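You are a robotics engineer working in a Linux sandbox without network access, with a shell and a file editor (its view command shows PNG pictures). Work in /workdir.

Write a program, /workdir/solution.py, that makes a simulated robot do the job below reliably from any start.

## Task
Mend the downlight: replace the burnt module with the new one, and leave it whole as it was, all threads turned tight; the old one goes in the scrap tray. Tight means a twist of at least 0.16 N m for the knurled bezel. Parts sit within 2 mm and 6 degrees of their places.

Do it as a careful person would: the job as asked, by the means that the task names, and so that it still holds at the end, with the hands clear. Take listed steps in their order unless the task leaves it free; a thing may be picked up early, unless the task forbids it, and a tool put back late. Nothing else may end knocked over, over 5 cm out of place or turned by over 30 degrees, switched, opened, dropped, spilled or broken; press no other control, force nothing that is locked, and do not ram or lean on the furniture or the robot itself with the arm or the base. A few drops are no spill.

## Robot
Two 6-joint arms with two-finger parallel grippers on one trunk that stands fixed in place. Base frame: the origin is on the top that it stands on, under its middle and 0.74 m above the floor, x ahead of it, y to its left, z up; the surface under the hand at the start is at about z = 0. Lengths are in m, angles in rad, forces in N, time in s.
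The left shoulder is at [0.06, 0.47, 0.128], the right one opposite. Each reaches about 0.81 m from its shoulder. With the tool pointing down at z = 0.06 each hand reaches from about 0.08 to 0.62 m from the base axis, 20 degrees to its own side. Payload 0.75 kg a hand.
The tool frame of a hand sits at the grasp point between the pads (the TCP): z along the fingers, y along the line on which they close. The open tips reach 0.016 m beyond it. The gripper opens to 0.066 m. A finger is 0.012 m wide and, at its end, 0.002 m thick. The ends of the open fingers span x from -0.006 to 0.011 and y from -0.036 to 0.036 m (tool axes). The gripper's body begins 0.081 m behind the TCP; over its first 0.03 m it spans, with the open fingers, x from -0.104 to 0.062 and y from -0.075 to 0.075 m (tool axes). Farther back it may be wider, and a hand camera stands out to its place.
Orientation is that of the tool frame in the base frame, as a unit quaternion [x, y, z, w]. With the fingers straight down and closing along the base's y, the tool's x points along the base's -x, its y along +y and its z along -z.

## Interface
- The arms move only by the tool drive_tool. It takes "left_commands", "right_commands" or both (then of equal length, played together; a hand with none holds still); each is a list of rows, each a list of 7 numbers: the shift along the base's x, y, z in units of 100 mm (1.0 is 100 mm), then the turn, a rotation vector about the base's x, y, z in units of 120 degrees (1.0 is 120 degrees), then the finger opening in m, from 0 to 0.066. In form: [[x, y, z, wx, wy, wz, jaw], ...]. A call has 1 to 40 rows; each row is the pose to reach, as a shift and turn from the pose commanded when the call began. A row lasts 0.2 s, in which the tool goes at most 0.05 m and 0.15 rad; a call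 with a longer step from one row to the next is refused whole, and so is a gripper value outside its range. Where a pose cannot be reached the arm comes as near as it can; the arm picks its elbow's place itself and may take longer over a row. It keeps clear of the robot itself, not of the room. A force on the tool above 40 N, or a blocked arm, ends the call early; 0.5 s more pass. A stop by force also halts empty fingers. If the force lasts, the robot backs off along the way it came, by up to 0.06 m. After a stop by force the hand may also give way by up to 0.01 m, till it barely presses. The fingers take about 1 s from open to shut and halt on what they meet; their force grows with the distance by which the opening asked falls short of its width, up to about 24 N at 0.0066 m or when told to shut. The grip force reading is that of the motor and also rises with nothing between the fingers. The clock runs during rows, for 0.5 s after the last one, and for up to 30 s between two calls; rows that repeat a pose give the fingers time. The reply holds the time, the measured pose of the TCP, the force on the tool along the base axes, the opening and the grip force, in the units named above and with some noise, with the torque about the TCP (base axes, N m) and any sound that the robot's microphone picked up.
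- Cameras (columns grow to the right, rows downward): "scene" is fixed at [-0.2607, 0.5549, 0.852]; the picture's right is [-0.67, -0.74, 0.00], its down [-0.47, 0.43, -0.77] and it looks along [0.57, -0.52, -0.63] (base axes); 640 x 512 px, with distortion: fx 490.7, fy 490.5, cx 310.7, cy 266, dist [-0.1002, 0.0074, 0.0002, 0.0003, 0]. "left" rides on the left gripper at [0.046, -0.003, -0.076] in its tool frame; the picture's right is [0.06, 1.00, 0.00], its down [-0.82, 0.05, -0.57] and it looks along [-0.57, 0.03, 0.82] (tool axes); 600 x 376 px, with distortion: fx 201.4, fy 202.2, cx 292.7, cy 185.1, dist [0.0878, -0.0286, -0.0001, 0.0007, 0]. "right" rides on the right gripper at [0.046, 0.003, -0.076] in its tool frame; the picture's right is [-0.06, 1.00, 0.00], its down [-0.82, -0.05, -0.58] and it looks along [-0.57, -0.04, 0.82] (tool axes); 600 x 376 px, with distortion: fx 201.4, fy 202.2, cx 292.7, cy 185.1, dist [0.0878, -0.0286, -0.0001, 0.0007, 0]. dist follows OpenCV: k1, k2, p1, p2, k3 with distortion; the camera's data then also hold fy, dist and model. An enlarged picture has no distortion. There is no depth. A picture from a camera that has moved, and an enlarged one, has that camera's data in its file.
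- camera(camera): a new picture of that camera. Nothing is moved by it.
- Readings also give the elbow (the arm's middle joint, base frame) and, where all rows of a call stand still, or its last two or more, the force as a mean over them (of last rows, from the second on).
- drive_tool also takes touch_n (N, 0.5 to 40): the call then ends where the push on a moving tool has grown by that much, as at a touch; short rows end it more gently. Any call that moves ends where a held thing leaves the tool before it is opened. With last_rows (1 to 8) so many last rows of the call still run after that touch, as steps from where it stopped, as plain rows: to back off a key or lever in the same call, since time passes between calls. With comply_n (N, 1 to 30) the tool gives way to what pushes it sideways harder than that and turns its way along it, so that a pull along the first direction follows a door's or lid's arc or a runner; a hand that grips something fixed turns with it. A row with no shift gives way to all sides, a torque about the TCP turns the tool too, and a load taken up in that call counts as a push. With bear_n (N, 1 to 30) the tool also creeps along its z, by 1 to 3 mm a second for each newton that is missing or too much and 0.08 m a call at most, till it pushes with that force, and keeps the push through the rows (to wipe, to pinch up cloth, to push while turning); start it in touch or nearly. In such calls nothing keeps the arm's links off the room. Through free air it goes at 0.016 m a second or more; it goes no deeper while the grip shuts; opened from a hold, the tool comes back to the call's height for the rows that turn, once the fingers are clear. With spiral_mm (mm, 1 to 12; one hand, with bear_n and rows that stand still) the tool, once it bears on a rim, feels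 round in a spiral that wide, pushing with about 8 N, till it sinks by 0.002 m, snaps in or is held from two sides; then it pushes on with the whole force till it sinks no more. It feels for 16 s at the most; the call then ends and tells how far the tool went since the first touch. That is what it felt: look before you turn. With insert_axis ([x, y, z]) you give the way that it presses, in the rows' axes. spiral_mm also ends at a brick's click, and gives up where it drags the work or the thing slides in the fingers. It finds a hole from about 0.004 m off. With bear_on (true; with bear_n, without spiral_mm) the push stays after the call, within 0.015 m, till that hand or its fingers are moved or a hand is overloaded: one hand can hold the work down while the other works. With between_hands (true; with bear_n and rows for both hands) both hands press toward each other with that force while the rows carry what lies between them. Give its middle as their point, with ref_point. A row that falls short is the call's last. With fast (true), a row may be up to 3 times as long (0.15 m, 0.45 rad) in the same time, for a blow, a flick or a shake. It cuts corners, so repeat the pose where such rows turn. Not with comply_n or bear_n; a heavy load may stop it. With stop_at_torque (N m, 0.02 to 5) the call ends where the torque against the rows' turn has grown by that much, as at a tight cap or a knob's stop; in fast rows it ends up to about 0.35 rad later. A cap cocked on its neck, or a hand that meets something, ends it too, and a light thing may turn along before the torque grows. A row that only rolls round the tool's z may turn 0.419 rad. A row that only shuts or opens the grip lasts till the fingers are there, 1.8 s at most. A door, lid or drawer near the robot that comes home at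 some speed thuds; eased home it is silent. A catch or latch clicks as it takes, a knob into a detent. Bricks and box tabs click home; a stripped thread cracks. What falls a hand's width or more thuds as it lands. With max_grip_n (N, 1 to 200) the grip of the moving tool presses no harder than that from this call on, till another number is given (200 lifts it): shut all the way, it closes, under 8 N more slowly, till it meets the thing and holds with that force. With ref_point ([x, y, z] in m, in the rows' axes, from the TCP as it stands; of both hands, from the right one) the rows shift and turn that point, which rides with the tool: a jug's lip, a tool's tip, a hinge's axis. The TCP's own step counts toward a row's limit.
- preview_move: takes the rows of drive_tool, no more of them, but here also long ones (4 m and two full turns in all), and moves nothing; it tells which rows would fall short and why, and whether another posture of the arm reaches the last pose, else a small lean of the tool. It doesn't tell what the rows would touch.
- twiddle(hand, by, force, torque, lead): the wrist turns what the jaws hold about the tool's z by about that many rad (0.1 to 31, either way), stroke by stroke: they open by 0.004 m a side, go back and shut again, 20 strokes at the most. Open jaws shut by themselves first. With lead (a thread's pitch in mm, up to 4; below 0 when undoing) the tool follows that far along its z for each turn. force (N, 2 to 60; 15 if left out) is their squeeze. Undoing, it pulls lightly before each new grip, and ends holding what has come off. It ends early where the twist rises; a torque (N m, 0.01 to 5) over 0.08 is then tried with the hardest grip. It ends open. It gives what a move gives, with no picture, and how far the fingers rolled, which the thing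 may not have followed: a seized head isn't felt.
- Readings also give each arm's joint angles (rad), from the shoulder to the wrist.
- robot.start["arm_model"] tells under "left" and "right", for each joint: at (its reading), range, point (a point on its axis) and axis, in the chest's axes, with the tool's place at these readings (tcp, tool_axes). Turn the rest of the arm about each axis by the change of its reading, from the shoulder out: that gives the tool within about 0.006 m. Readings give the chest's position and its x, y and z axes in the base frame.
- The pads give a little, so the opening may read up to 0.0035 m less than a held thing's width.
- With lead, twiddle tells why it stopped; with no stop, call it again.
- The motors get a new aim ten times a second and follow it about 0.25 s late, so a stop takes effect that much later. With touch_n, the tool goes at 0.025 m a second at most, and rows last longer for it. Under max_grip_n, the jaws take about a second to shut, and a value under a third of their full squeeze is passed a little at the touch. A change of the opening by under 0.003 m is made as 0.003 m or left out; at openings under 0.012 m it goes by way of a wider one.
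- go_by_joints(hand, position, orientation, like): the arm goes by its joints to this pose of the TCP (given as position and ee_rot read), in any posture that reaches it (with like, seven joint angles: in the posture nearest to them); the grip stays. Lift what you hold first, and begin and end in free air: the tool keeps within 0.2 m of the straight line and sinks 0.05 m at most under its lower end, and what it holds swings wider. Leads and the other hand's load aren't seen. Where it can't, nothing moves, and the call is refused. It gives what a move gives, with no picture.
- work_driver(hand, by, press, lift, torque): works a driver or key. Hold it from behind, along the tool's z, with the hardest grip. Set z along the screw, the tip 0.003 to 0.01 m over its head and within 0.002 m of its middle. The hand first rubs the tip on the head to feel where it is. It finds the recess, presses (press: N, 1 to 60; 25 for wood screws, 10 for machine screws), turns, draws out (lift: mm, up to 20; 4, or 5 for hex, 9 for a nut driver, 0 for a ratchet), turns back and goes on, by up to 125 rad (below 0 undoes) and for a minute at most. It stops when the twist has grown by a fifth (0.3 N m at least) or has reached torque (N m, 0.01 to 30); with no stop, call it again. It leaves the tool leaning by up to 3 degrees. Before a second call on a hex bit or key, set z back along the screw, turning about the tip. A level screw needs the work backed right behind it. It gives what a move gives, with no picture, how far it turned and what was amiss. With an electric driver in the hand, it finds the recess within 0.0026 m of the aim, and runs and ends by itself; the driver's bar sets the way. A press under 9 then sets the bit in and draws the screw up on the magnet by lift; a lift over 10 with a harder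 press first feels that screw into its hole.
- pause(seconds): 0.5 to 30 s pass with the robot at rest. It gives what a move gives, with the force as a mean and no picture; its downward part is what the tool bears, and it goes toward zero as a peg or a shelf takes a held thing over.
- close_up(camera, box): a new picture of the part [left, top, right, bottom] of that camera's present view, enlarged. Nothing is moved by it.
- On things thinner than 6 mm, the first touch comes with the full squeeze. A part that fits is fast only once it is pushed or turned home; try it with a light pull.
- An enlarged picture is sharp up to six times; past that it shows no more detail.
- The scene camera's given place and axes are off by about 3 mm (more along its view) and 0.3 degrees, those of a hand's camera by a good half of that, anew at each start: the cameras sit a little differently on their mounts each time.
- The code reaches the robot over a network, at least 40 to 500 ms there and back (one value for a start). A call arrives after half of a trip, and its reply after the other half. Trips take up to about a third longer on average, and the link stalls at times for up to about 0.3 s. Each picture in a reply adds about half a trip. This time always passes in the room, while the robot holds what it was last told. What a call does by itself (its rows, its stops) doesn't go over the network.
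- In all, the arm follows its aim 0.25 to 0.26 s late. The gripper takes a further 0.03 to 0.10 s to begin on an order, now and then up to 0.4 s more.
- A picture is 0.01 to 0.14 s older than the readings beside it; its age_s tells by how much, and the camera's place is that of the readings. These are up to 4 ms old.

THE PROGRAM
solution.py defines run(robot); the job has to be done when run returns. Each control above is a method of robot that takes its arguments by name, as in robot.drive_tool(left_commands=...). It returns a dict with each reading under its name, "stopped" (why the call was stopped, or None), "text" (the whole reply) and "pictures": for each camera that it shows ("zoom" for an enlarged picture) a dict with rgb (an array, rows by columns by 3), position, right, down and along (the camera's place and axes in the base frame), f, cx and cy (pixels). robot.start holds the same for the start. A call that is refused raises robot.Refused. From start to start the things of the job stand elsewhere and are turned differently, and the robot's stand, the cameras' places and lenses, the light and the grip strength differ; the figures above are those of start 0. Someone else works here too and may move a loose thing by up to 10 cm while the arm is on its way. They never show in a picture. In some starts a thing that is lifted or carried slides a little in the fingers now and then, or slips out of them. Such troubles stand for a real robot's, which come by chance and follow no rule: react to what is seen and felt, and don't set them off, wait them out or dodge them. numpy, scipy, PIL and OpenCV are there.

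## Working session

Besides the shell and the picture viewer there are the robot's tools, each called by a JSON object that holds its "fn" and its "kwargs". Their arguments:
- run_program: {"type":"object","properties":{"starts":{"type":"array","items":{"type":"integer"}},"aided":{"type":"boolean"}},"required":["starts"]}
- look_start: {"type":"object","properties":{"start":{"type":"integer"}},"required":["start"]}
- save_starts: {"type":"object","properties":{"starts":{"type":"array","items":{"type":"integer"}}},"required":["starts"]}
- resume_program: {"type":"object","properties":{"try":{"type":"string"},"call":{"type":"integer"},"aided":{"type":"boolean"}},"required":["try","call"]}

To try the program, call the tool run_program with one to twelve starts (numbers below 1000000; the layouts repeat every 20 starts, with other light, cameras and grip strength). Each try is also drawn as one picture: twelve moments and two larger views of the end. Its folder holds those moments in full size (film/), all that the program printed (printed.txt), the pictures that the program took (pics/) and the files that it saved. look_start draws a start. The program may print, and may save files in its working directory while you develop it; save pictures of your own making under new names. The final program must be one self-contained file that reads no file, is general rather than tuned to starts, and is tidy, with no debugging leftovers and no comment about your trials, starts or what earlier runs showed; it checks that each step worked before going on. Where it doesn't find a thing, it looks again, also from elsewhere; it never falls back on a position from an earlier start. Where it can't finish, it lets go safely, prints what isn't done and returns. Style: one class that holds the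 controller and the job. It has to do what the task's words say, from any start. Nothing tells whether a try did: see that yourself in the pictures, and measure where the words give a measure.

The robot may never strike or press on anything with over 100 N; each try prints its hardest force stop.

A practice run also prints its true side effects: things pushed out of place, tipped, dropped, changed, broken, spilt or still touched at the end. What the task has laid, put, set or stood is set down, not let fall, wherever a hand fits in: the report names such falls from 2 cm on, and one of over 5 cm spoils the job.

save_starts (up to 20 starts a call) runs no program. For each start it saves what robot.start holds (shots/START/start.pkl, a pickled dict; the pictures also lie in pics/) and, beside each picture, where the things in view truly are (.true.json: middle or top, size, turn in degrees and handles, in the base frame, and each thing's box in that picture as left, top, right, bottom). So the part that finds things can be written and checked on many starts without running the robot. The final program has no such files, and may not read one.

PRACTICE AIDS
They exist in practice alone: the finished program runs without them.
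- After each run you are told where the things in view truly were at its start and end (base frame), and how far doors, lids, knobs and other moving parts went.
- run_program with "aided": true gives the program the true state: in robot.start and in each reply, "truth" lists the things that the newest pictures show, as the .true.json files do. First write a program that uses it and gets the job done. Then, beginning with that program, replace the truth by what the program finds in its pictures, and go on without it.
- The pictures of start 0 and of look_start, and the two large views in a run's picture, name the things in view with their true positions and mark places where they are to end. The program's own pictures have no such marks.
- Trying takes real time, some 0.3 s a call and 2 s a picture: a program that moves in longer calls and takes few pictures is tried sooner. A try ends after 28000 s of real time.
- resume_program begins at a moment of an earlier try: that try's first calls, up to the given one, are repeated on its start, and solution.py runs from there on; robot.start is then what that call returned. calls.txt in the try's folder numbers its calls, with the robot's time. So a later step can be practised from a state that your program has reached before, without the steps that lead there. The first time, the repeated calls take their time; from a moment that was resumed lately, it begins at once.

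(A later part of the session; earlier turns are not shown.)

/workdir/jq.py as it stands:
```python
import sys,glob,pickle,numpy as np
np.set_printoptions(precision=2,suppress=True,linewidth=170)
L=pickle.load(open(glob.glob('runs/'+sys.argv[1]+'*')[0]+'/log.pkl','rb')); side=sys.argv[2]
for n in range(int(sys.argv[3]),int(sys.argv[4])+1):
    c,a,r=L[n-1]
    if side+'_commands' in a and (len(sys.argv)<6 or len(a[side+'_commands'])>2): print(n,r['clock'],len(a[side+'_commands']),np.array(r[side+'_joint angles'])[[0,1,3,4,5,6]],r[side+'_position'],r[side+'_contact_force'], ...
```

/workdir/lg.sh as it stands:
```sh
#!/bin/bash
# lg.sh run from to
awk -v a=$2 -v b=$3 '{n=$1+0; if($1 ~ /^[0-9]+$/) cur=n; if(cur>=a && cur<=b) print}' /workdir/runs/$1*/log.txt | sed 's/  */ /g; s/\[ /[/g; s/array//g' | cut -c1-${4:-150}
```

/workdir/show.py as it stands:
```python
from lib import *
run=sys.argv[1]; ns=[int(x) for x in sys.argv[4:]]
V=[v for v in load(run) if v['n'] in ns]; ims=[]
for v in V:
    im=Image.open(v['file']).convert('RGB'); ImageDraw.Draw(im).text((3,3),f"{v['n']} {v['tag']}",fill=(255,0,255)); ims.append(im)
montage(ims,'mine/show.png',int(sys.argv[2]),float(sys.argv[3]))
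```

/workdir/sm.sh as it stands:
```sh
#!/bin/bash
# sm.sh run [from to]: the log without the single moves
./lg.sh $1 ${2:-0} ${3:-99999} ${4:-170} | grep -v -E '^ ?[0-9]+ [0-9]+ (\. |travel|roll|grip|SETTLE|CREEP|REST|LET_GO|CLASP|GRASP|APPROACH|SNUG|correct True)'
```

{"fn": "run_program", "kwargs": {"starts": [32,40,74,76,77,79,80,81,82,83,84,85]}}

```text
start 32: the program ran to its end; ended at 634 s after 454 calls; force stops 0; side effects: none; picture: runs/039_start32/film.png
truly, at the start (base frame, m): new module middle [0.142, -0.062, 0.008], turned -130.0 degrees; frosted lens middle [0.367, 0.0, 0.091], turned -90.0 degrees; knurled bezel middle [0.367, 0.0, 0.074], turned -90.0 degrees; scrap tray top [0.357, 0.285, 0.004], turned -87.0 degrees; scrap tray middle [0.357, 0.285, 0.018], turned -87.0 degrees; leaflet middle [0.618, 0.061, 0.133], turned -93.0 degrees
truly, at the end (base frame, m): frosted lens middle [0.367, 0.001, 0.091], turned -89.0 degrees; knurled bezel middle [0.367, 0.0, 0.074], turned 98.0 degrees; burnt module middle [0.354, 0.286, 0.012], turned 55.0 degrees; scrap tray top [0.357, 0.285, 0.004], turned -87.0 degrees; scrap tray middle [0.357, 0.285, 0.018], turned -87.0 degrees
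FAULT edge bezel [-14. -11. 141.]
Trouble: dropped.
FAULT tumble burnt module [-77.  93. 105.]
Trouble: dropped.
Trouble: the bezel is not in the hand as it should be.
The bezel is down and holds a twist of over 0.24 N m.
The downlight is mended.

start 40: the program ran to its end; ended at 825 s after 538 calls; force stops 0; side effects: none; picture: runs/039_start40/film.png
truly, at the start (base frame, m): new module middle [0.236, -0.304, 0.008], turned 68.0 degrees; frosted lens middle [0.367, -0.15, 0.091], turned -90.0 degrees; knurled bezel middle [0.367, -0.15, 0.074], turned -90.0 degrees; scrap tray top [0.357, 0.135, 0.004], turned -87.0 degrees; leaflet middle [0.551, -0.249, 0.133], turned -87.0 degrees; screw holder middle [0.267, 0.71, 0.008], turned -90.0 degrees; scrap tray middle [0.357, 0.135, 0.018], turned -87.0 degrees
truly, at the end (base frame, m): frosted lens middle [0.367, -0.151, 0.091], turned -121.0 degrees; knurled bezel middle [0.367, -0.15, 0.075], turned 121.0 degrees; burnt module middle [0.358, 0.134, 0.012], turned -41.0 degrees; scrap tray top [0.357, 0.135, 0.004], turned -87.0 degrees; leaflet middle [0.551, -0.249, 0.133], turned -87.0 degrees; scrap tray middle [0.357, 0.135, 0.018], turned -87.0 degrees
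FAULT tumble reflector with its lens [-110.   38.   85.]
Trouble: dropped.
FAULT tumble reflector [-57.  72.  91.]
Trouble: dropped.
The bezel is down and holds a twist of over 0.27 N m.
The downlight is mended.

start 74: the program ran to its end; ended at 932 s after 605 calls; force stops 0; side effects: none; picture: runs/039_start74/film.png
truly, at the start (base frame, m): new module middle [0.271, 0.043, 0.008], turned 126.0 degrees; frosted lens middle [0.367, 0.0, 0.091], turned -90.0 degrees; knurled bezel middle [0.367, 0.0, 0.074], turned -90.0 degrees; scrap tray top [0.357, 0.285, 0.004], turned -87.0 degrees; leaflet middle [0.602, -0.004, 0.133], turned -97.0 degrees; scrap tray middle [0.357, 0.285, 0.018], turned -87.0 degrees
truly, at the end (base frame, m): frosted lens middle [0.367, -0.001, 0.091], turned -90.0 degrees; knurled bezel middle [0.367, 0.0, 0.075], turned -147.0 degrees; burnt module middle [0.357, 0.285, 0.012], turned -65.0 degrees; scrap tray top [0.357, 0.285, 0.004], turned -87.0 degrees; scrap tray middle [0.357, 0.285, 0.018], turned -87.0 degrees
FAULT tumble bezel [-51. -67.  77.]
Trouble: dropped.
FAULT edge new module [-12.  14.  92.]
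Trouble: dropped.
The bezel is down and holds a twist of over 0.25 N m.
The downlight is mended.

start 76: the program ran to its end; ended at 925 s after 647 calls; force stops 9, the hardest at 64 N; side effects: none; picture: runs/039_start76/film.png
truly, at the start (base frame, m): new module middle [0.449, 0.077, 0.008], turned -47.0 degrees; frosted lens middle [0.367, 0.0, 0.091], turned -90.0 degrees; knurled bezel middle [0.367, 0.0, 0.074], turned -90.0 degrees; scrap tray top [0.357, 0.285, 0.004], turned -87.0 degrees; scrap tray middle [0.357, 0.285, 0.018], turned -87.0 degrees; leaflet middle [0.608, -0.118, 0.133], turned -88.0 degrees
truly, at the end (base frame, m): new module middle [0.367, 0.0, 0.068], turned -91.0 degrees; round reflector middle [0.337, 0.075, 0.017], turned -70.0 degrees; frosted lens middle [0.334, 0.085, 0.028], turned -70.0 degrees; knurled bezel middle [0.245, 0.044, 0.026], turned 103.0 degrees; scrap tray middle [0.357, 0.285, 0.018], turned -87.0 degrees
FAULT tumble reflector with its lens [-16.  95.  98.]
Trouble: dropped.
FAULT edge burnt module [  3. -20.  87.]
Trouble: dropped.
Trouble: the fingers missed the burnt module.
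Trouble: the reflector is nowhere to be seen.
Trouble: stopped in row 23 (right hand): the force on the tool passed its limit at 51 N (the readings are from after the stop); the commanded pose is now the measured one.
Trouble: stopped in row 23 (right hand): the force on the tool passed its limit at 45 N (the readings are from after the stop); the commanded pose is now the measured one.
Trouble: stopped in row 23 (right hand): the force on the tool passed its limit at 57 N (the readings are from after the stop); the commanded pose is now the measured one.
Trouble: stopped in row 23 (right hand): the force on the tool passed its limit at 46 N (the readings are from after the stop); the commanded pose is now the measured one.
Trouble: stopped in row 23 (right hand): the force on the tool passed its limit at 57 N (the readings are from after the stop); the commanded pose is now the measured one.
Trouble: stopped in row 23 (right hand): the force on the tool passed its limit at 45 N (the readings are from after the stop); the commanded pose is now the measured one.
Trouble: stopped in row 23 (right hand): the force on the tool passed its limit at 64 N (the readings are from after the stop); the commanded pose is now the measured one.
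Trouble: stopped in row 23 (right hand): the force on the tool passed its limit at 45 N (the readings are from after the stop); the commanded pose is now the measured one.
Trouble: stopped in row 23 (right hand): the force on the tool passed its limit at 55 N (the readings are from after the stop); the commanded pose is now the measured one.
Not done: the reflector is not fitted; the lens is not fitted; the bezel is not fitted; the bezel is not tightened on the mended lamp.

start 77: the program ran to its end; ended at 1342 s after 1061 calls; force stops 0; side effects: none; picture: runs/039_start77/film.png
truly, at the start (base frame, m): new module middle [0.359, -0.132, 0.008], turned 4.0 degrees; frosted lens middle [0.367, 0.05, 0.091], turned -90.0 degrees; knurled bezel middle [0.367, 0.05, 0.074], turned -90.0 degrees; scrap tray top [0.357, 0.335, 0.004], turned -87.0 degrees; scrap tray middle [0.357, 0.335, 0.018], turned -87.0 degrees; leaflet middle [0.561, 0.05, 0.133], turned -93.0 degrees
truly, at the end (base frame, m): frosted lens middle [0.368, 0.05, 0.091], turned -7.0 degrees; knurled bezel middle [0.367, 0.05, 0.075], turned 119.0 degrees; burnt module middle [0.36, 0.334, 0.012], turned -59.0 degrees; scrap tray top [0.357, 0.335, 0.004], turned -87.0 degrees; scrap tray middle [0.357, 0.335, 0.018], turned -87.0 degrees
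FAULT edge reflector with its lens [  3. -36. 103.]
Trouble: dropped.
Trouble: the fingers meet something on their way to the new module.
FAULT edge new module [-24. -22.  87.]
Trouble: dropped.
Trouble: the fingers meet something on their way to the new module.
Trouble: the fingers meet something on their way to the new module.
Trouble: the fingers meet something on their way to the new module.
Trouble: the left arm does not get where it is sent.
Trouble: the fingers meet something on their way to the new module.
Trouble: the new module is not in the hand as it should be.
Trouble: the lens is not in the hand as it should be.
Trouble: the fingers meet something on their way to the reflector with its lens.
Trouble: the lens is not in the hand as it should be.
The bezel is down and holds a twist of over 0.25 N m.
The downlight is mended.

start 79: the program ran to its end; ended at 755 s after 527 calls; force stops 0; side effects: none; picture: runs/039_start79/film.png
truly, at the start (base frame, m): new module middle [0.154, -0.211, 0.008], turned 3.0 degrees; frosted lens middle [0.367, -0.05, 0.091], turned -90.0 degrees; knurled bezel middle [0.367, -0.05, 0.074], turned -90.0 degrees; scrap tray top [0.357, 0.235, 0.004], turned -87.0 degrees; scrap tray middle [0.357, 0.235, 0.018], turned -87.0 degrees; leaflet middle [0.583, -0.107, 0.133], turned -86.0 degrees
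truly, at the end (base frame, m): frosted lens middle [0.366, -0.05, 0.091], turned -171.0 degrees; knurled bezel middle [0.367, -0.05, 0.075], turned 111.0 degrees; burnt module middle [0.357, 0.233, 0.012], turned -61.0 degrees; scrap tray top [0.357, 0.235, 0.004], turned -87.0 degrees; scrap tray middle [0.357, 0.235, 0.018], turned -87.0 degrees; screw holder middle [0.267, 0.81, 0.008], turned -90.0 degrees
FAULT tumble reflector with its lens [-76. -58.  90.]
Trouble: dropped.
FAULT tumble burnt module [-92. -26.  81.]
Trouble: dropped.
The bezel is down and holds a twist of over 0.25 N m.
The downlight is mended.

start 80: the program ran to its end; ended at 634 s after 459 calls; force stops 0; side effects: none; picture: runs/039_start80/film.png
truly, at the start (base frame, m): new module middle [0.236, -0.304, 0.008], turned 68.0 degrees; frosted lens middle [0.367, -0.15, 0.091], turned -90.0 degrees; knurled bezel middle [0.367, -0.15, 0.074], turned -90.0 degrees; scrap tray top [0.357, 0.135, 0.004], turned -87.0 degrees; leaflet middle [0.551, -0.249, 0.133], turned -87.0 degrees; screw holder middle [0.267, 0.71, 0.008], turned -90.0 degrees
truly, at the end (base frame, m): round reflector middle [0.367, -0.15, 0.08], turned -90.0 degrees; frosted lens middle [0.367, -0.15, 0.091], turned -90.0 degrees; knurled bezel middle [0.367, -0.15, 0.075], turned 118.0 degrees; burnt module middle [0.354, 0.136, 0.012], turned 46.0 degrees; scrap tray top [0.355, 0.136, 0.004], turned -85.0 degrees; leaflet middle [0.551, -0.249, 0.133], turned -87.0 degrees; scrap tray middle [0.355, 0.136, 0.018], turned -85.0 degrees
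FAULT tumble burnt module [-198.   30.   73.]
Trouble: dropped.
FAULT tumble burnt module [-219.  131.   76.]
Trouble: dropped.
The bezel is down and holds a twist of over 0.27 N m.
The downlight is mended.

start 81: the program ran to its end; ended at 520 s after 446 calls; force stops 0; side effects: none; picture: runs/039_start81/film.png
truly, at the start (base frame, m): new module middle [0.266, -0.196, 0.008], turned -11.0 degrees; frosted lens middle [0.367, -0.15, 0.091], turned -90.0 degrees; knurled bezel middle [0.367, -0.15, 0.074], turned -90.0 degrees; scrap tray top [0.357, 0.135, 0.004], turned -87.0 degrees; scrap tray middle [0.357, 0.135, 0.018], turned -87.0 degrees; leaflet middle [0.559, -0.037, 0.133], turned -87.0 degrees
truly, at the end (base frame, m): frosted lens middle [0.367, -0.151, 0.091], turned -90.0 degrees; knurled bezel middle [0.367, -0.15, 0.075], turned 118.0 degrees; burnt module middle [0.354, 0.132, 0.025], turned -142.0 degrees; scrap tray top [0.357, 0.135, 0.004], turned -87.0 degrees; scrap tray middle [0.357, 0.135, 0.018], turned -87.0 degrees
FAULT edge burnt module [36. 11. 97.]
Trouble: dropped.
FAULT edge burnt module [-18. -13.  86.]
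Trouble: dropped.
The bezel is down and holds a twist of over 0.24 N m.
The downlight is mended.

start 82: the program ran to its end; ended at 1000 s after 719 calls; force stops 0; side effects: none; picture: runs/039_start82/film.png
truly, at the start (base frame, m): new module middle [0.09, -0.259, 0.008], turned 104.0 degrees; frosted lens middle [0.267, -0.1, 0.091], turned -90.0 degrees; knurled bezel middle [0.267, -0.1, 0.074], turned -90.0 degrees; scrap tray top [0.257, 0.185, 0.004], turned -87.0 degrees; leaflet middle [0.481, -0.191, 0.133], turned -99.0 degrees; scrap tray middle [0.257, 0.185, 0.018], turned -87.0 degrees
truly, at the end (base frame, m): frosted lens middle [0.267, -0.101, 0.09], turned 124.0 degrees; knurled bezel middle [0.267, -0.1, 0.075], turned 113.0 degrees; burnt module middle [0.256, 0.186, 0.012], turned -171.0 degrees; scrap tray top [0.257, 0.184, 0.004], turned -87.0 degrees; scrap tray middle [0.257, 0.184, 0.018], turned -87.0 degrees; leaflet middle [0.481, -0.191, 0.133], turned -99.0 degrees
FAULT tumble reflector with its lens [-85. -10.  77.]
Trouble: dropped.
FAULT tumble burnt module [-161.   86.   79.]
Trouble: dropped.
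Trouble: stopped in row 28 (left hand): the held thing left the tool; the commanded pose is now the measured one.
Trouble: the reflector is not in the hand as it should be.
The bezel is down and holds a twist of over 0.29 N m.
The downlight is mended.

start 83: the program ran to its end; ended at 632 s after 490 calls; force stops 0; side effects: none; picture: runs/039_start83/film.png
truly, at the start (base frame, m): new module middle [0.25, -0.169, 0.008], turned 38.0 degrees; frosted lens middle [0.317, -0.05, 0.091], turned -90.0 degrees; knurled bezel middle [0.317, -0.05, 0.074], turned -90.0 degrees; scrap tray top [0.307, 0.235, 0.004], turned -87.0 degrees; scrap tray middle [0.307, 0.235, 0.018], turned -87.0 degrees; leaflet middle [0.507, -0.187, 0.133], turned -92.0 degrees
truly, at the end (base frame, m): new module middle [0.317, -0.05, 0.068], turned 90.0 degrees; round reflector middle [0.317, -0.05, 0.08], turned -90.0 degrees; frosted lens middle [0.317, -0.05, 0.091], turned -89.0 degrees; knurled bezel middle [0.317, -0.05, 0.075], turned 111.0 degrees; burnt module middle [0.309, 0.233, 0.012], turned 130.0 degrees; scrap tray top [0.307, 0.235, 0.004], turned -87.0 degrees; scrap tray middle [0.307, 0.235, 0.018], turned -87.0 degrees; leaflet middle [0.507, -0.187, 0.133], turned -92.0 degrees
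FAULT tumble burnt module [-93. -63.  74.]
Trouble: dropped.
FAULT tumble new module [-104.   63.   73.]
Trouble: dropped.
The bezel is down and holds a twist of over 0.26 N m.
The downlight is mended.

start 84: the program ran to its end; ended at 519 s after 421 calls; force stops 0; side effects: none; picture: runs/039_start84/film.png
truly, at the start (base frame, m): new module middle [0.181, -0.297, 0.008], turned -129.0 degrees; frosted lens middle [0.317, -0.05, 0.091], turned -90.0 degrees; knurled bezel middle [0.317, -0.05, 0.074], turned -90.0 degrees; scrap tray top [0.307, 0.235, 0.004], turned -87.0 degrees; leaflet middle [0.499, -0.163, 0.133], turned -81.0 degrees; scrap tray middle [0.307, 0.235, 0.018], turned -87.0 degrees
truly, at the end (base frame, m): frosted lens middle [0.318, -0.049, 0.091], turned -90.0 degrees; knurled bezel middle [0.317, -0.05, 0.074], turned 112.0 degrees; burnt module middle [0.308, 0.234, 0.012], turned -3.0 degrees; scrap tray top [0.307, 0.235, 0.004], turned -87.0 degrees; scrap tray middle [0.307, 0.235, 0.018], turned -87.0 degrees; leaflet middle [0.499, -0.163, 0.133], turned -81.0 degrees
FAULT tumble burnt module [-80. -76. 105.]
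Trouble: dropped.
FAULT edge burnt module [  0. -47.  98.]
Trouble: dropped.
The bezel is down and holds a twist of over 0.25 N m.
The downlight is mended.

start 85: the program ran to its end; ended at 723 s after 476 calls; force stops 0; side effects: none; picture: runs/039_start85/film.png
truly, at the start (base frame, m): new module middle [0.289, -0.261, 0.008], turned -173.0 degrees; frosted lens middle [0.317, -0.1, 0.091], turned -90.0 degrees; knurled bezel middle [0.317, -0.1, 0.074], turned -90.0 degrees; scrap tray top [0.307, 0.185, 0.004], turned -87.0 degrees; scrap tray middle [0.307, 0.185, 0.018], turned -87.0 degrees; leaflet middle [0.565, -0.047, 0.133], turned -89.0 degrees
truly, at the end (base frame, m): frosted lens middle [0.318, -0.101, 0.091], turned -89.0 degrees; knurled bezel middle [0.317, -0.1, 0.075], turned 32.0 degrees; burnt module middle [0.306, 0.184, 0.012], turned -69.0 degrees; scrap tray top [0.307, 0.185, 0.004], turned -87.0 degrees; screw holder middle [0.217, 0.76, 0.008], turned -90.0 degrees; scrap tray middle [0.307, 0.185, 0.018], turned -87.0 degrees
Trouble: stopped in row 1 (right hand): the held thing left the tool; the commanded pose is now the measured one.
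FAULT tumble burnt module [-40. 419.  78.]
Trouble: dropped.
FAULT tumble burnt module [-137.  402.   89.]
Trouble: dropped.
The bezel is down and holds a twist of over 0.27 N m.
The downlight is mended.
```

```bash
cd /workdir; ./sm.sh 039_start76 100 420 | cut -c1-200 | grep -v "None$" | head -120
```

```text
110 159 inspect bezel at [-0.82 0.61 109.5 ] tilt 0.4 yaw -179.6 d [0.31 -0.01 0.84] 0.2
110 159 ==== step {'burn': [363, 5, 68, 0], 'refl': [363, 5, 80, 0], 'lens': [363, 5, 91, 0], 'new ': [445, 63, 8, 2]}
111 159 SET_DOWN left [240. 50. 0.]
114 163 inspect bezel at [239.86 48.81 14.91] tilt 0.4 yaw 170.4 d [0.18 -1.1 -0.24] 0.1
125 173 sight left [240.54 50.13 25.9 ] ['beze'] share 0.95 score 152 bezel at [240.63 49.01 0.24] tilt 0.2 yaw -180.0
125 173 ==== step {'burn': [363, 5, 68, 0], 'refl': [363, 5, 80, 0], 'lens': [363, 5, 91, 0], 'new ': [445, 63, 8, 2], 'beze': [241, 49, 26, 0]}
125 173 TAKE lens
127 175 sight left [362.67 5.33 84. ] ['burn', 'refl', 'lens', 'refl'] share 0.96 score 221 reflector with its lens at [-0.22 0.24 71.15] tilt 0.3 yaw 180.0
140 188 inspect reflector with its lens at [-1.06 0.91 87.77] tilt 1.0 yaw -179.9 d [-0.71 0.51 -0.02] 0.2
140 188 ==== step {'burn': [363, 5, 68, 0], 'new ': [445, 63, 8, 2], 'beze': [241, 49, 26, 0]}
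FAULT tumble reflector with its lens [-16. 95. 98.]
Trouble: dropped.
143 198 ==== recover {'burn': [363, 5, 68, 0], 'new ': [445, 63, 8, 2], 'beze': [241, 49, 26, 0]}
153 209 REVIEW
155 213 sight left [362.67 5.33 0. ] ['burn', 'refl', 'lens', 'refl'] share 0.77 score 117 burnt module at [-0.49 0.08 59.81] tilt 0.1 yaw 180.0
155 213 ==== step {'new ': [445, 63, 8, 2], 'beze': [241, 49, 26, 0], 'burn': [362, 5, 67, 0]}
155 213 FIND
155 213 scan scene reflector
159 213 scan left reflector
163 213 sight left [500. 85. 0.] ['refl', 'lens', 'refl'] share 0.56 score 37 reflector at [508.94 84.54 6.13] tilt 92.7 yaw 103.5
163 213 ==== step {'new ': [445, 63, 8, 2], 'beze': [241, 49, 26, 0], 'burn': [362, 5, 67, 0], 'refl': [509, 85, 23, 93]}
163 213 FIND
163 213 scan scene lens
166 213 scan left lens
170 213 sight left [594.17 101.67 0. ] ['lens'] share 0.59 score 41 lens at [632.2 101.81 2.18] tilt 87.4 yaw 86.7
170 213 ==== step {'new ': [445, 63, 8, 2], 'beze': [241, 49, 26, 0], 'burn': [362, 5, 67, 0], 'refl': [509, 85, 23, 93], 'lens': [632, 102, 23, 87]}
170 213 TAKE burnt module
172 257 sight left [362.18 5.41 67.36] ['burn'] share 0.82 score 131 burnt module at [-0.37 0.51 59.72] tilt 0.1 yaw -180.0
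184 268 inspect burnt module at [-1.98 2.18 80.48] tilt 1.0 yaw -179.8 d [0.26 -0.38 0.13] 0.2
184 268 ==== step {'new ': [445, 63, 8, 2], 'beze': [241, 49, 26, 0], 'refl': [509, 85, 23, 93], 'lens': [632, 102, 23, 87]}
184 268 SCRAP left
186 272 inspect burnt module at [356.2 266.91 66.02] tilt 0.8 yaw -157.7 d [-0.08 0.38 -0.1 ] 0.2
187 272 locate scrap tray [352. 288.] 0
187 272 ==== step {'new ': [445, 63, 8, 2], 'beze': [241, 49, 26, 0], 'refl': [509, 85, 23, 93], 'lens': [632, 102, 23, 87]}
FAULT edge burnt module [3. -20. 87.]
Trouble: dropped.
190 283 ==== recover {'new ': [445, 63, 8, 2], 'beze': [241, 49, 26, 0], 'refl': [509, 85, 23, 93], 'lens': [632, 102, 23, 87]}
198 292 REVIEW
204 303 ==== step {'new ': [445, 63, 8, 2], 'beze': [241, 49, 26, 0], 'refl': [509, 85, 23, 93], 'lens': [632, 102, 23, 87]}
204 303 FIND
204 303 scan scene burnt module
205 303 scan left burnt module
207 303 sight left [410.71 -72.86 0. ] ['burn'] share 0.80 score 111 burnt module at [411.91 -79.6 -0.59] tilt 17.1 yaw -60.0
207 303 ==== step {'new ': [445, 63, 8, 2], 'beze': [241, 49, 26, 0], 'refl': [509, 85, 23, 93], 'lens': [632, 102, 23, 87], 'burn': [412, -80, 13, 17]}
207 303 TAKE burnt module
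211 316 sight right [411.91 -79.6 13.2 ] ['burn'] share 0.92 score 145 burnt module at [417.23 -87. -0.05] tilt 17.0 yaw 1.0
214 319 sight right [446.65 -133.92 7.5 ] ['burn'] share 0.85 score 138 burnt module at [446.5 -142.79 -6.12] tilt 0.9 yaw -180.0
216 321 sight right [434.57 -147.31 7.5 ] ['burn'] share 0.85 score 139 burnt module at [427.39 -148.55 -7.67] tilt 1.1 yaw -0.0
Trouble: the fingers missed the burnt module.
223 328 ==== recover {'new ': [445, 63, 8, 2], 'beze': [241, 49, 26, 0], 'refl': [509, 85, 23, 93], 'lens': [632, 102, 23, 87]}
233 338 REVIEW
241 357 ==== step {'new ': [445, 63, 8, 2], 'beze': [241, 49, 26, 0], 'refl': [509, 85, 23, 93], 'lens': [632, 102, 23, 87]}
241 357 FIND
241 357 scan scene burnt module
242 357 scan left burnt module
244 357 sight left [413.12 -80.62 0. ] ['burn'] share 0.65 score 85 burnt module at [409.71 -87.25 -0.49] tilt 0.1 yaw -0.1
244 357 ==== step {'new ': [445, 63, 8, 2], 'beze': [241, 49, 26, 0], 'refl': [509, 85, 23, 93], 'lens': [632, 102, 23, 87], 'burn': [410, -87, 8, 0]}
244 357 TAKE burnt module
249 373 sight right [409.71 -87.25 7.54] ['burn'] share 0.91 score 156 burnt module at [415.8 -95.74 0.51] tilt 0.3 yaw 180.0
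260 384 inspect burnt module at [415.49 -95.21 13.09] tilt 0.2 yaw -179.4 d [-1.23 -1.36 0.14] 0.1
260 384 ==== step {'new ': [445, 63, 8, 2], 'beze': [241, 49, 26, 0], 'refl': [509, 85, 23, 93], 'lens': [632, 102, 23, 87]}
261 384 SET_DOWN right [240. -50. 0.]
265 391 inspect burnt module at [238.74 -50.4 14.93] tilt 0.3 yaw -79.0 d [-0.72 0.67 0.1 ] 0.2
276 400 sight right [240.84 -50.05 7.94] ['burn'] share 0.87 score 145 burnt module at [240.5 -48.92 0.46] tilt 0.1 yaw 0.0
276 400 ==== step {'new ': [445, 63, 8, 2], 'beze': [241, 49, 26, 0], 'refl': [509, 85, 23, 93], 'lens': [632, 102, 23, 87], 'burn': [240, -50, 8, 0]}
276 400 TAKE burnt module
280 411 sight left [239.94 -50.34 7.5 ] ['burn'] share 0.76 score 114 burnt module at [233.46 -43.65 -0.25] tilt 0.1 yaw 180.0
291 421 inspect burnt module at [232.67 -43.55 12.3 ] tilt 0.2 yaw -179.6 d [-0.72 -0.28 -0.17] 0.1
291 421 ==== step {'new ': [445, 63, 8, 2], 'beze': [241, 49, 26, 0], 'refl': [509, 85, 23, 93], 'lens': [632, 102, 23, 87]}
291 421 SCRAP left
294 427 inspect burnt module at [351.59 289.54 61.21] tilt 0.7 yaw -140.9 d [-0.05 -0.46 0.23] 0.2
295 427 locate scrap tray [352. 292.] 0
295 427 SET_DOWN left [352. 292. 4.]
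297 433 inspect burnt module at [351.6 291.34 17.83] tilt 0.4 yaw -140.0 d [0.09 -0.54 -0.9 ] 0.0
306 440 sight left [351.19 292.66 11.85] ['burn'] share 0.71 score 95 burnt module at [351.23 292.2 4.44] tilt 0.0 yaw 120.0
306 440 ==== step {'new ': [445, 63, 8, 2], 'beze': [241, 49, 26, 0], 'refl': [509, 85, 23, 93], 'lens': [632, 102, 23, 87], 'burn': [351, 292, 12, 0]}
306 440 TAKE new module
310 447 sight left [445.33 62.81 8.24] ['new '] share 0.87 score 160 new module at [444.23 82.53 -0.81] tilt 0.1 yaw -46.7
314 450 sight left [444.21 82.54 7.5 ] ['new '] share 0.85 score 154 new module at [444.16 82.13 -0.11] tilt 0.0 yaw -46.8
323 459 inspect new module at [444.93 81.03 11.75] tilt 0.4 yaw -46.7 d [0.5 0.1 -0.01] 0.3
323 459 ==== step {'beze': [241, 49, 26, 0], 'refl': [509, 85, 23, 93], 'lens': [632, 102, 23, 87], 'burn': [351, 292, 12, 0]}
323 459 SEAT left
326 463 inspect new module at [1.07 -2.95 86.63] tilt 0.5 yaw -90.3 d [0.29 -0.78 -0.09] 0.1
352 485 inspect new module at [0.99 0.08 84.14] tilt 0.5 yaw -90.0 d [-0.17 -0.91 -0.02] 0.7
372 502 inspect new module at [-0.48 -2.22 87.59] tilt 0.3 yaw -90.7 d [0.4 -0.98 0.3 ] 0.4
389 516 inspect new module at [1.09 -0.09 87.23] tilt 0.8 yaw -89.9 d [0.26 -0.23 0.1 ] 1.0
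406 531 REVIEW
408 532 sight left [362.67 5.33 0. ] ['new '] share 0.76 score 126 new module at [-0.03 -0.25 59.98] tilt 0.0 yaw 89.5
408 532 ==== step {'beze': [241, 49, 26, 0], 'refl': [509, 85, 23, 93], 'lens': [632, 102, 23, 87], 'burn': [351, 292, 12, 0], 'new ': [363, 5, 67, 0]}
408 532 TAKE reflector
410 536 ==== step {'beze': [241, 49, 26, 0], 'lens': [632, 102, 23, 87], 'burn': [351, 292, 12, 0], 'new ': [363, 5, 67, 0]}
410 536 FIND
410 536 scan scene reflector
413 536 sight scene [330. 87.5 0. ] ['refl'] share 0.62 score 52 reflector at [332.21 90.73 9.32] tilt 167.4 yaw 60.0
413 536 ==== step {'beze': [241, 49, 26, 0], 'lens': [632, 102, 23, 87], 'burn': [351, 292, 12, 0], 'new ': [363, 5, 67, 0], 'refl': [332, 91, 14, 167]}
413 536 TAKE reflector
416 544 ==== step {'beze': [241, 49, 26, 0], 'lens': [632, 102, 23, 87], 'burn': [351, 292, 12, 0], 'new ': [363, 5, 67, 0]}
416 544 FIND
416 544 scan scene reflector
420 544 scan left reflector
```

```bash
cd /workdir; ./sm.sh 039_start76 420 520 | cut -c1-200 | head -70; python show.py 039_start76 3 0.6 156 157 158 160 163 170 413 416 410
```

```text
420 544 sight scene [298. 166. 0.] ['refl'] None
420 544 scan left reflector
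422 544 sight left [334.44 95.56 0. ] ['refl'] None
423 544 sight left [285. 23. 0.] ['refl'] None
424 544 sight left [247. -50. 0.] ['refl'] None
424 544 scan right reflector
426 544 sight right [390. -368.33 0. ] ['refl'] None
426 544 REVIEW
429 560 sight left [362.67 5.33 0. ] ['new ', 'refl'] share 0.75 score 122 new module at [0.13 -0.24 59.88] tilt 0.1 yaw 89.5
431 568 scan scene reflector
433 568 sight scene [330. 90. 0.] ['refl'] share 0.65 score 60 reflector at [332.24 90.95 9.17] tilt 167.4 yaw 60.0
433 568 ==== step {'beze': [241, 49, 26, 0], 'lens': [632, 102, 23, 87], 'burn': [351, 292, 12, 0], 'new ': [363, 5, 67, 0], 'refl': [332, 91, 14, 167]}
433 568 TAKE reflector
435 573 sight left [332.24 90.95 13.7 ] ['refl'] None
435 573 ==== step {'beze': [241, 49, 26, 0], 'lens': [632, 102, 23, 87], 'burn': [351, 292, 12, 0], 'new ': [363, 5, 67, 0]}
435 573 FIND
435 573 scan scene reflector
437 573 sight scene [341.67 -118.33 0. ] ['refl'] None
438 573 sight scene [298.33 167.5 0. ] ['refl'] None
439 573 sight scene [383.33 183.33 0. ] ['refl'] None
439 573 scan left reflector
441 573 sight left [261.43 9.29 0. ] ['refl'] None
442 573 sight left [243.75 -33.75 0. ] ['refl'] None
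443 573 sight left [462.5 -17.5 0. ] ['refl'] None
443 573 scan right reflector
445 573 sight right [393.33 -368.33 0. ] ['refl'] None
445 573 REVIEW
448 586 sight left [362.67 5.33 0. ] ['new ', 'refl'] share 0.75 score 123 new module at [0.24 -0.1 59.84] tilt 0.1 yaw 89.5
449 590 scan scene reflector
451 590 sight scene [341.67 -118.33 0. ] ['refl'] None
452 590 sight scene [298.33 167.5 0. ] ['refl'] None
453 590 sight scene [383.33 183.33 0. ] ['refl'] None
454 596 scan left reflector
456 596 sight left [292.73 28.18 0. ] ['refl', 'refl'] None
457 596 sight left [275. 140. 0.] ['refl'] None
458 596 sight left [300.83 -23.33 0. ] ['refl', 'refl'] None
459 603 scan left reflector
461 603 sight left [308.75 166.25 0. ] ['refl'] None
462 603 sight left [86.25 80. 0. ] ['refl'] None
463 603 sight left [507.5 -312.5 0. ] ['refl'] None
464 610 scan left reflector
466 610 sight left [437. 354. 0.] ['refl'] None
467 610 sight left [430. 590.83 0. ] ['refl'] None
468 610 sight left [605. 147.5 0. ] ['refl'] None
469 618 scan left reflector
471 618 sight left [420.71 618.57 0. ] ['refl'] None
473 624 scan right reflector
475 624 sight right [611.82 150.45 0. ] ['refl'] None
476 624 sight right [266.67 20. 0. ] ['refl'] None
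477 624 sight right [642.5 175. 0. ] ['refl'] None
478 630 scan right reflector
480 630 sight right [275.83 118.33 0. ] ['refl'] None
481 630 sight right [282.5 72.5 0. ] ['refl'] None
482 630 sight right [203.33 32.5 0. ] ['refl'] None
483 636 scan right reflector
485 636 sight right [433.33 -375. 0. ] ['refl'] None
486 636 sight right [438.12 -564.38 0. ] ['refl'] None
487 641 scan right reflector
Trouble: the reflector is nowhere to be seen.
489 643 ==== recover {'beze': [241, 49, 26, 0], 'lens': [632, 102, 23, 87], 'burn': [351, 292, 12, 0], 'new ': [363, 5, 67, 0]}
492 647 REVIEW
494 651 sight left [362.67 5.33 0. ] ['new ', 'refl'] share 0.76 score 126 new module at [0.3 -0.25 59.93] tilt 0.2 yaw -90.5
494 651 ==== step {'beze': [241, 49, 26, 0], 'lens': [632, 102, 23, 87], 'burn': [351, 292, 12, 0], 'new ': [363, 5, 67, 0]}
494 651 FIND
494 651 scan scene reflector
496 651 sight scene [310. -130. 0.] ['refl'] None
497 651 sight scene [298.57 156.79 0. ] ['refl'] None
498 651 sight scene [385. 182.5 0. ] ['refl'] None
498 651 scan left reflector
500 651 sight left [338.75 -117.5 0. ] ['refl'] None
```

View /workdir/mine/show.png

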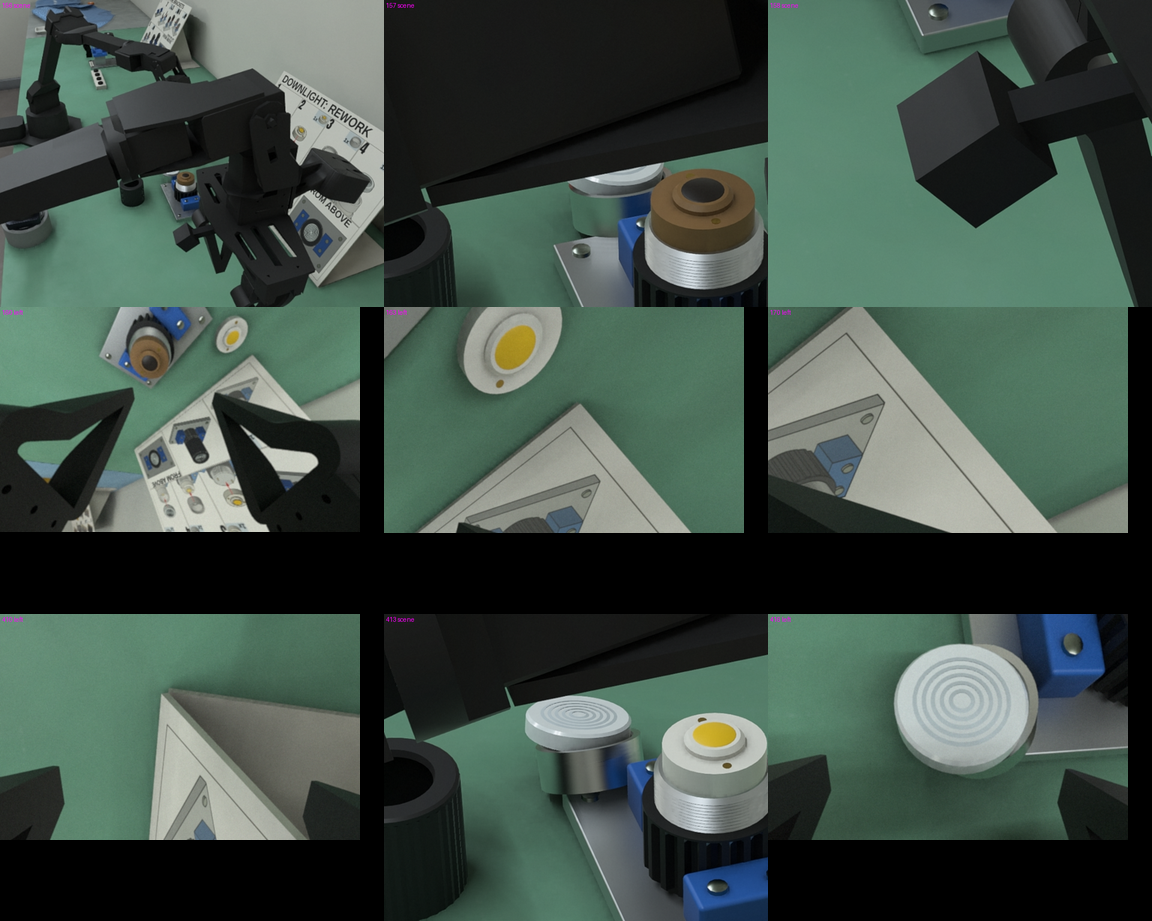

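```bash
cd /workdir; ./lg.sh 039_start76 500 545 190 | grep -v sight | head -60; python jq.py 039_start76 right 470 545; grep -n "^6[0-4][0-9]" runs/039_start76/log.txt | tail -22 | sed 's/  */ /g' | cut -c1-150
```

```text
502 651 scan right reflector
505 651 ==== step {'beze': [241, 49, 26, 0], 'lens': [632, 102, 23, 87], 'burn': [351, 292, 12, 0], 'new ': [363, 5, 67, 0], 'refl': [695, -306, 20, 145]}
505 651 TAKE reflector
505 651 REST left
506 661 travel err [-0.4 0.7 -4.1] l [-0.2 -0.7 134.3] tilt [7.3 -11.4] q6 0.01 F [-0.2, -0.5, -1.3] M [-0.03, -0.03, 0.03] w 0.0658
507 665 travel err [-1. -2.2 6.2] l [-93.4 462.7 266.2] tilt [1.1 0.3] q6 -0.03 F [0.7, -0.4, -1.1] M [-0.01, -0.02, -0.02] w 0.0658
507 665 APPROACH right reflector 
508 671 >> ['stops so far: 1, the hardest at 51 N', 'stopped in row 23 (right hand): the force on the tool passed its limit at 51 N (the readings are from after the stop); the commanded pose
Trouble: stopped in row 23 (right hand): the force on the tool passed its limit at 51 N (the readings are from after the stop); the commanded pose is now the measured one.
508 671 ==== recover {'beze': [241, 49, 26, 0], 'lens': [632, 102, 23, 87], 'burn': [351, 292, 12, 0], 'new ': [363, 5, 67, 0], 'refl': [695, -306, 20, 145]}
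509 673 >> ['stops so far: 1, the hardest at 51 N']
511 674 LET_GO right
511 674 CREEP right 0.008
512 675 >> ['stops so far: 1, the hardest at 51 N']
512 675 . 8.0 r [224. -314.7 72.1] tilt [41.4 -6.2] q6 1.43 F [-0.2, 0.4, -2.2] M [-0.01, -0.04, 0.0] w 0.0625
513 676 >> ['stops so far: 1, the hardest at 51 N']
513 676 . 8.0 r [223.9 -316.1 82.4] tilt [42.4 -6. ] q6 1.46 F [2.2, 2.0, -0.7] M [-0.01, 0.0, -0.01] w 0.0625
514 677 >> ['stops so far: 1, the hardest at 51 N']
514 677 . 8.0 r [222.9 -317.1 89.5] tilt [41.9 -6.4] q6 1.39 F [0.4, -0.8, -1.7] M [0.0, -0.01, 0.0] w 0.0625
515 678 >> ['stops so far: 1, the hardest at 51 N']
515 678 . 8.0 r [223.9 -315.2 97.5] tilt [41.9 -6.5] q6 1.35 F [0.6, -0.5, -2.4] M [0.02, -0.01, -0.03] w 0.0625
516 679 >> ['stops so far: 1, the hardest at 51 N']
516 679 . 3.0 r [223.8 -313.8 101.3] tilt [42.3 -6.2] q6 1.37 F [3.3, 1.9, -0.6] M [-0.02, 0.0, -0.03] w 0.0625
517 680 >> ['stops so far: 1, the hardest at 51 N']
517 680 travel err [0.6 0.6 0.5] r [224.4 -313.2 119.8] tilt [42.4 -6.3] q6 1.28 F [-0.2, 0.2, -2.2] M [0.03, -0.04, 0.04] w 0.0625
517 680 REVIEW
517 680 REST right
518 680 >> ['stops so far: 1, the hardest at 51 N']
518 680 travel err [0.6 0.6 -0.1] r [225. -312.6 141.9] tilt [42.4 -6.2] q6 1.19 F [1.0, -0.6, -2.6] M [0.05, -0.02, -0.01] w 0.0625
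519 685 >> ['stops so far: 1, the hardest at 51 N']
519 685 travel err [-2. -2.6 2.6] r [-94.4 -477.9 262.6] tilt [1.4 -0.8] q6 0.01 F [-0.3, -0.1, -1.4] M [-0.05, -0.04, -0.03] w 0.0625
520 689 >> ['stops so far: 1, the hardest at 51 N']
520 689 travel err [-0.9 -1.8 -5.6] l [-0.9 -1.7 124.4] tilt [7.6 -11.3] q6 0.00 F [-3.8, 3.4, -1.1] M [-0.02, 0.03, 0.03] w 0.0658
521 689 ==== step {'beze': [241, 49, 26, 0], 'lens': [632, 102, 23, 87], 'burn': [351, 292, 12, 0], 'refl': [695, -306, 20, 145], 'new ': [363, 5, 68, 0]}
521 689 TAKE reflector
521 689 REST left
522 690 >> ['stops so far: 1, the hardest at 51 N']
522 690 travel err [0.9 -0.7 1.8] l [0.5 -3.9 140.2] tilt [7.6 -11.4] q6 0.01 F [-2.9, 3.8, -1.1] M [-0.04, 0.01, 0.02] w 0.0658
523 694 >> ['stops so far: 1, the hardest at 51 N']
523 694 travel err [-3.9 -1.7 -2. ] l [-96.4 463.1 258. ] tilt [0.7 -0.2] q6 -0.02 F [-0.3, -0.1, -0.9] M [0.0, -0.02, -0.02] w 0.0658
523 694 APPROACH right reflector 
524 700 >> ['stops so far: 2, the hardest at 51 N', 'stopped in row 23 (right hand): the force on the tool passed its limit at 45 N (the readings are from after the stop); the commanded pose
Trouble: stopped in row 23 (right hand): the force on the tool passed its limit at 45 N (the readings are from after the stop); the commanded pose is now the measured one.
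524 700 ==== recover {'beze': [241, 49, 26, 0], 'lens': [632, 102, 23, 87], 'burn': [351, 292, 12, 0], 'refl': [695, -306, 20, 145], 'new ': [363, 5, 68, 0]}
525 702 >> ['stops so far: 2, the hardest at 51 N']
527 704 LET_GO right
527 704 CREEP right 0.008
528 705 >> ['stops so far: 2, the hardest at 51 N']
528 705 . 8.0 r [215. -328.2 61.5] tilt [39.9 -7.6] q6 1.45 F [0.7, 0.3, -2.1] M [0.03, -0.02, 0.0] w 0.062
529 706 >> ['stops so far: 2, the hardest at 51 N']
529 706 . 8.0 r [214.7 -329.7 70.4] tilt [40.7 -7.4] q6 1.47 F [3.5, 1.2, -0.8] M [-0.04, 0.0, -0.01] w 0.062
530 707 >> ['stops so far: 2, the hardest at 51 N']
530 707 . 8.0 r [211.7 -330.7 78.3] tilt [40.3 -7.6] q6 1.42 F [0.6, -0.4, -2.3] M [0.0, 0.01, 0.0] w 0.062
531 708 >> ['stops so far: 2, the hardest at 51 N']
531 708 . 8.0 r [213.9 -330.4 85.6] tilt [40.2 -7.8] q6 1.37 F [0.5, -0.5, -1.5] M [0.01, -0.03, 0.02] w 0.062
532 708 >> ['stops so far: 2, the hardest at 51 N']
532 708 . 1.9 r [213.7 -329.8 87.6] tilt [40.2 -7.8] q6 1.36 F [0.0, -0.5, -2.1] M [0.0, -0.06, 0.01] w 0.062
533 709 >> ['stops so far: 2, the hardest at 51 N']
533 709 travel err [0. -0. -0.4] r [213.7 -329.8 105.2] tilt [40.3 -7.9] q6 1.29 F [-0.7, -1.2, -1.6] M [0.03, 0.01, 0.0] w 0.062
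533 709 REVIEW
473 624.5 12 [ 1.22 -0.13  1.65  0.01  1.74  0.01] [0.162, -0.1905, 0.2503] [-0.4, -2.8, -0.8] 
478 630.3 6 [ 0.69 -0.13  1.64 -0.    1.73 -0.02] [0.2909, -0.2782, 0.2524] [-1.0, -0.8, -2.0] 
483 636.3 7 [ 0.   -0.12  1.64  0.01  1.74  0.01] [0.3607, -0.4684, 0.2512] [-3.0, -0.7, -1.7] 
487 640.9 7 [-0.69 -0.12  1.63 -0.    1.74 -0.01] [0.2912, -0.6626, 0.2539] [-2.3, 0.9, -1.9] 
489 643.3 7 [-0.01 -0.5   1.89  0.01  1.75 -0.01] [0.2644, -0.4712, 0.2751] [0.9, -0.5, 1.6] 
508 671.1 24 [ 0.46  0.38  1.8  -1.14  0.48  1.52] [0.5774, -0.3088, 0.0781] [-0.2, 1.0, -1.0] stopped in row 23 (right hand): the forc
512 675.2 1 [ 0.46  0.38  1.78 -1.06  0.5   1.43] [0.578, -0.3081, 0.0803] [-0.2, 0.4, -2.2] 
513 676.1 1 [ 0.46  0.36  1.79 -1.09  0.49  1.46] [0.5777, -0.3095, 0.0904] [2.2, 2.0, -0.7] 
514 677.0 1 [ 0.46  0.35  1.78 -1.03  0.52  1.39] [0.5768, -0.3104, 0.0976] [0.4, -0.8, -1.7] 
515 677.8 1 [ 0.46  0.34  1.76 -0.99  0.53  1.35] [0.5778, -0.3085, 0.1056] [0.6, -0.5, -2.4] 
516 678.7 1 [ 0.46  0.33  1.76 -1.    0.53  1.36] [0.5776, -0.3072, 0.1093] [3.3, 1.9, -0.6] 
517 679.5 1 [ 0.46  0.3   1.74 -0.94  0.56  1.28] [0.5782, -0.3066, 0.1278] [-0.2, 0.2, -2.2] 
518 680.4 1 [ 0.46  0.28  1.7  -0.86  0.6   1.19] [0.5788, -0.306, 0.1499] [1.0, -0.6, -2.6] 
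519 684.9 19 [ 0.   -0.5   1.89 -0.01  1.73  0.01] [0.268, -0.4724, 0.2746] [-0.3, -0.1, -1.4] 
524 700.3 24 [ 0.44  0.38  1.83 -1.13  0.49  1.53] [0.5702, -0.323, 0.0675] [-5.0, -1.8, 3.8] stopped in row 23 (right hand): the forc
528 705.1 1 [ 0.44  0.38  1.81 -1.04  0.5   1.45] [0.5693, -0.3213, 0.07] [0.7, 0.3, -2.1] 
529 705.9 1 [ 0.44  0.35  1.83 -1.07  0.5   1.47] [0.5688, -0.3228, 0.0787] [3.5, 1.2, -0.8] 
530 706.8 1 [ 0.44  0.33  1.82 -1.02  0.52  1.41] [0.5659, -0.3238, 0.0867] [0.6, -0.4, -2.3] 
531 707.6 1 [ 0.44  0.33  1.8  -0.98  0.53  1.37] [0.5681, -0.3234, 0.094] [0.5, -0.5, -1.5] 
532 708.5 1 [ 0.44  0.32  1.8  -0.97  0.54  1.37] [0.5679, -0.3228, 0.096] [0.0, -0.5, -2.1] 
533 709.3 1 [ 0.44  0.29  1.78 -0.91  0.57  1.29] [0.5679, -0.3228, 0.1136] [-0.7, -1.2, -1.6] 
534 710.4 2 [ 0.45  0.24  1.73 -0.79  0.64  1.15] [0.5675, -0.322, 0.149] [-0.2, -0.2, -2.2] 
535 714.6 18 [ 0.   -0.5   1.88  0.01  1.74 -0.01] [0.2684, -0.4677, 0.2772] [1.2, 0.9, -1.3] 
540 730.1 24 [ 0.44  0.38  1.83 -1.13  0.48  1.54] [0.5712, -0.3248, 0.0698] [0.9, 2.1, 0.3] stopped in row 23 (right hand): the forc
544 734.8 1 [ 0.43  0.37  1.82 -1.07  0.49  1.46] [0.5696, -0.324, 0.0709] [0.0, 1.1, -1.7] 
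545 735.6 1 [ 0.43  0.35  1.83 -1.06  0.5   1.46] [0.569, -0.3253, 0.0797] [3.9, 2.0, -1.4] 
967:636 911 ==== withdraw {'beze': [241, 49, 26, 0], 'lens': [632, 102, 23, 87], 'burn': [351, 292, 12, 0], 'refl': [695, -306, 20, 145], 'new ': [363
968:637 913 >> ['stops so far: 9, the hardest at 64 N']
969:639 915 LET_GO right
970:639 915 CREEP right 0.008
971:640 915 >> ['stops so far: 9, the hardest at 64 N']
972:640 915 . 8.0 r [ 214.6 -333.2 62. ] tilt [39.8 -7.2] q6 1.43 F [0.1, 1.2, -2.0] M [0.03, -0.02, -0.01] w 0.0624
973:641 916 >> ['stops so far: 9, the hardest at 64 N']
974:641 916 . 8.0 r [ 215.2 -334.7 70.1] tilt [40.7 -7.2] q6 1.46 F [4.1, 1.7, -1.1] M [-0.02, 0.01, 0.0] w 0.0624
975:642 917 >> ['stops so far: 9, the hardest at 64 N']
976:642 917 . 8.0 r [ 214.9 -335.1 77.6] tilt [40.4 -7.5] q6 1.40 F [-0.2, -0.6, -1.9] M [0.02, -0.03, -0.01] w 0.0624
977:643 918 >> ['stops so far: 9, the hardest at 64 N']
978:643 918 . 8.0 r [ 215. -335.7 85.1] tilt [40.3 -7.7] q6 1.37 F [0.0, -0.2, -1.4] M [0.0, -0.04, 0.01] w 0.0624
979:644 919 >> ['stops so far: 9, the hardest at 64 N']
980:644 919 . 3.1 r [ 214.2 -334. 87.8] tilt [40.3 -7.7] q6 1.36 F [-0.3, 0.1, -2.6] M [0.04, -0.03, -0.01] w 0.0624
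981:645 920 >> ['stops so far: 9, the hardest at 64 N']
982:645 920 travel err [-0.6 -0.4 0.2] r [ 213.6 -334.4 106. ] tilt [40.3 -7.7] q6 1.28 F [0.1, 0.3, -3.1] M [0.04, 0.01, 0.0] w 0.0624
983:645 920 REST left
984:645 920 REST right
985:646 921 >> ['stops so far: 9, the hardest at 64 N']
986:646 921 travel err [-0.9 1.6 -1.5] r [ 212.7 -332.8 140.1] tilt [40.3 -7.7] q6 1.14 F [0.4, 0.4, -1.9] M [0.02, -0.02, -0.01] w 0.0624
987:647 925 >> ['stops so far: 9, the hardest at 64 N']
988:647 925 travel err [-1.7 2.6 8.4] r [ -94.1 -472.4 268.4] tilt [1.5 0.5] q6 -0.00 F [-0.7, 0.2, -2.2] M [-0.01, 0.0, -0.01] w 0.0624
```

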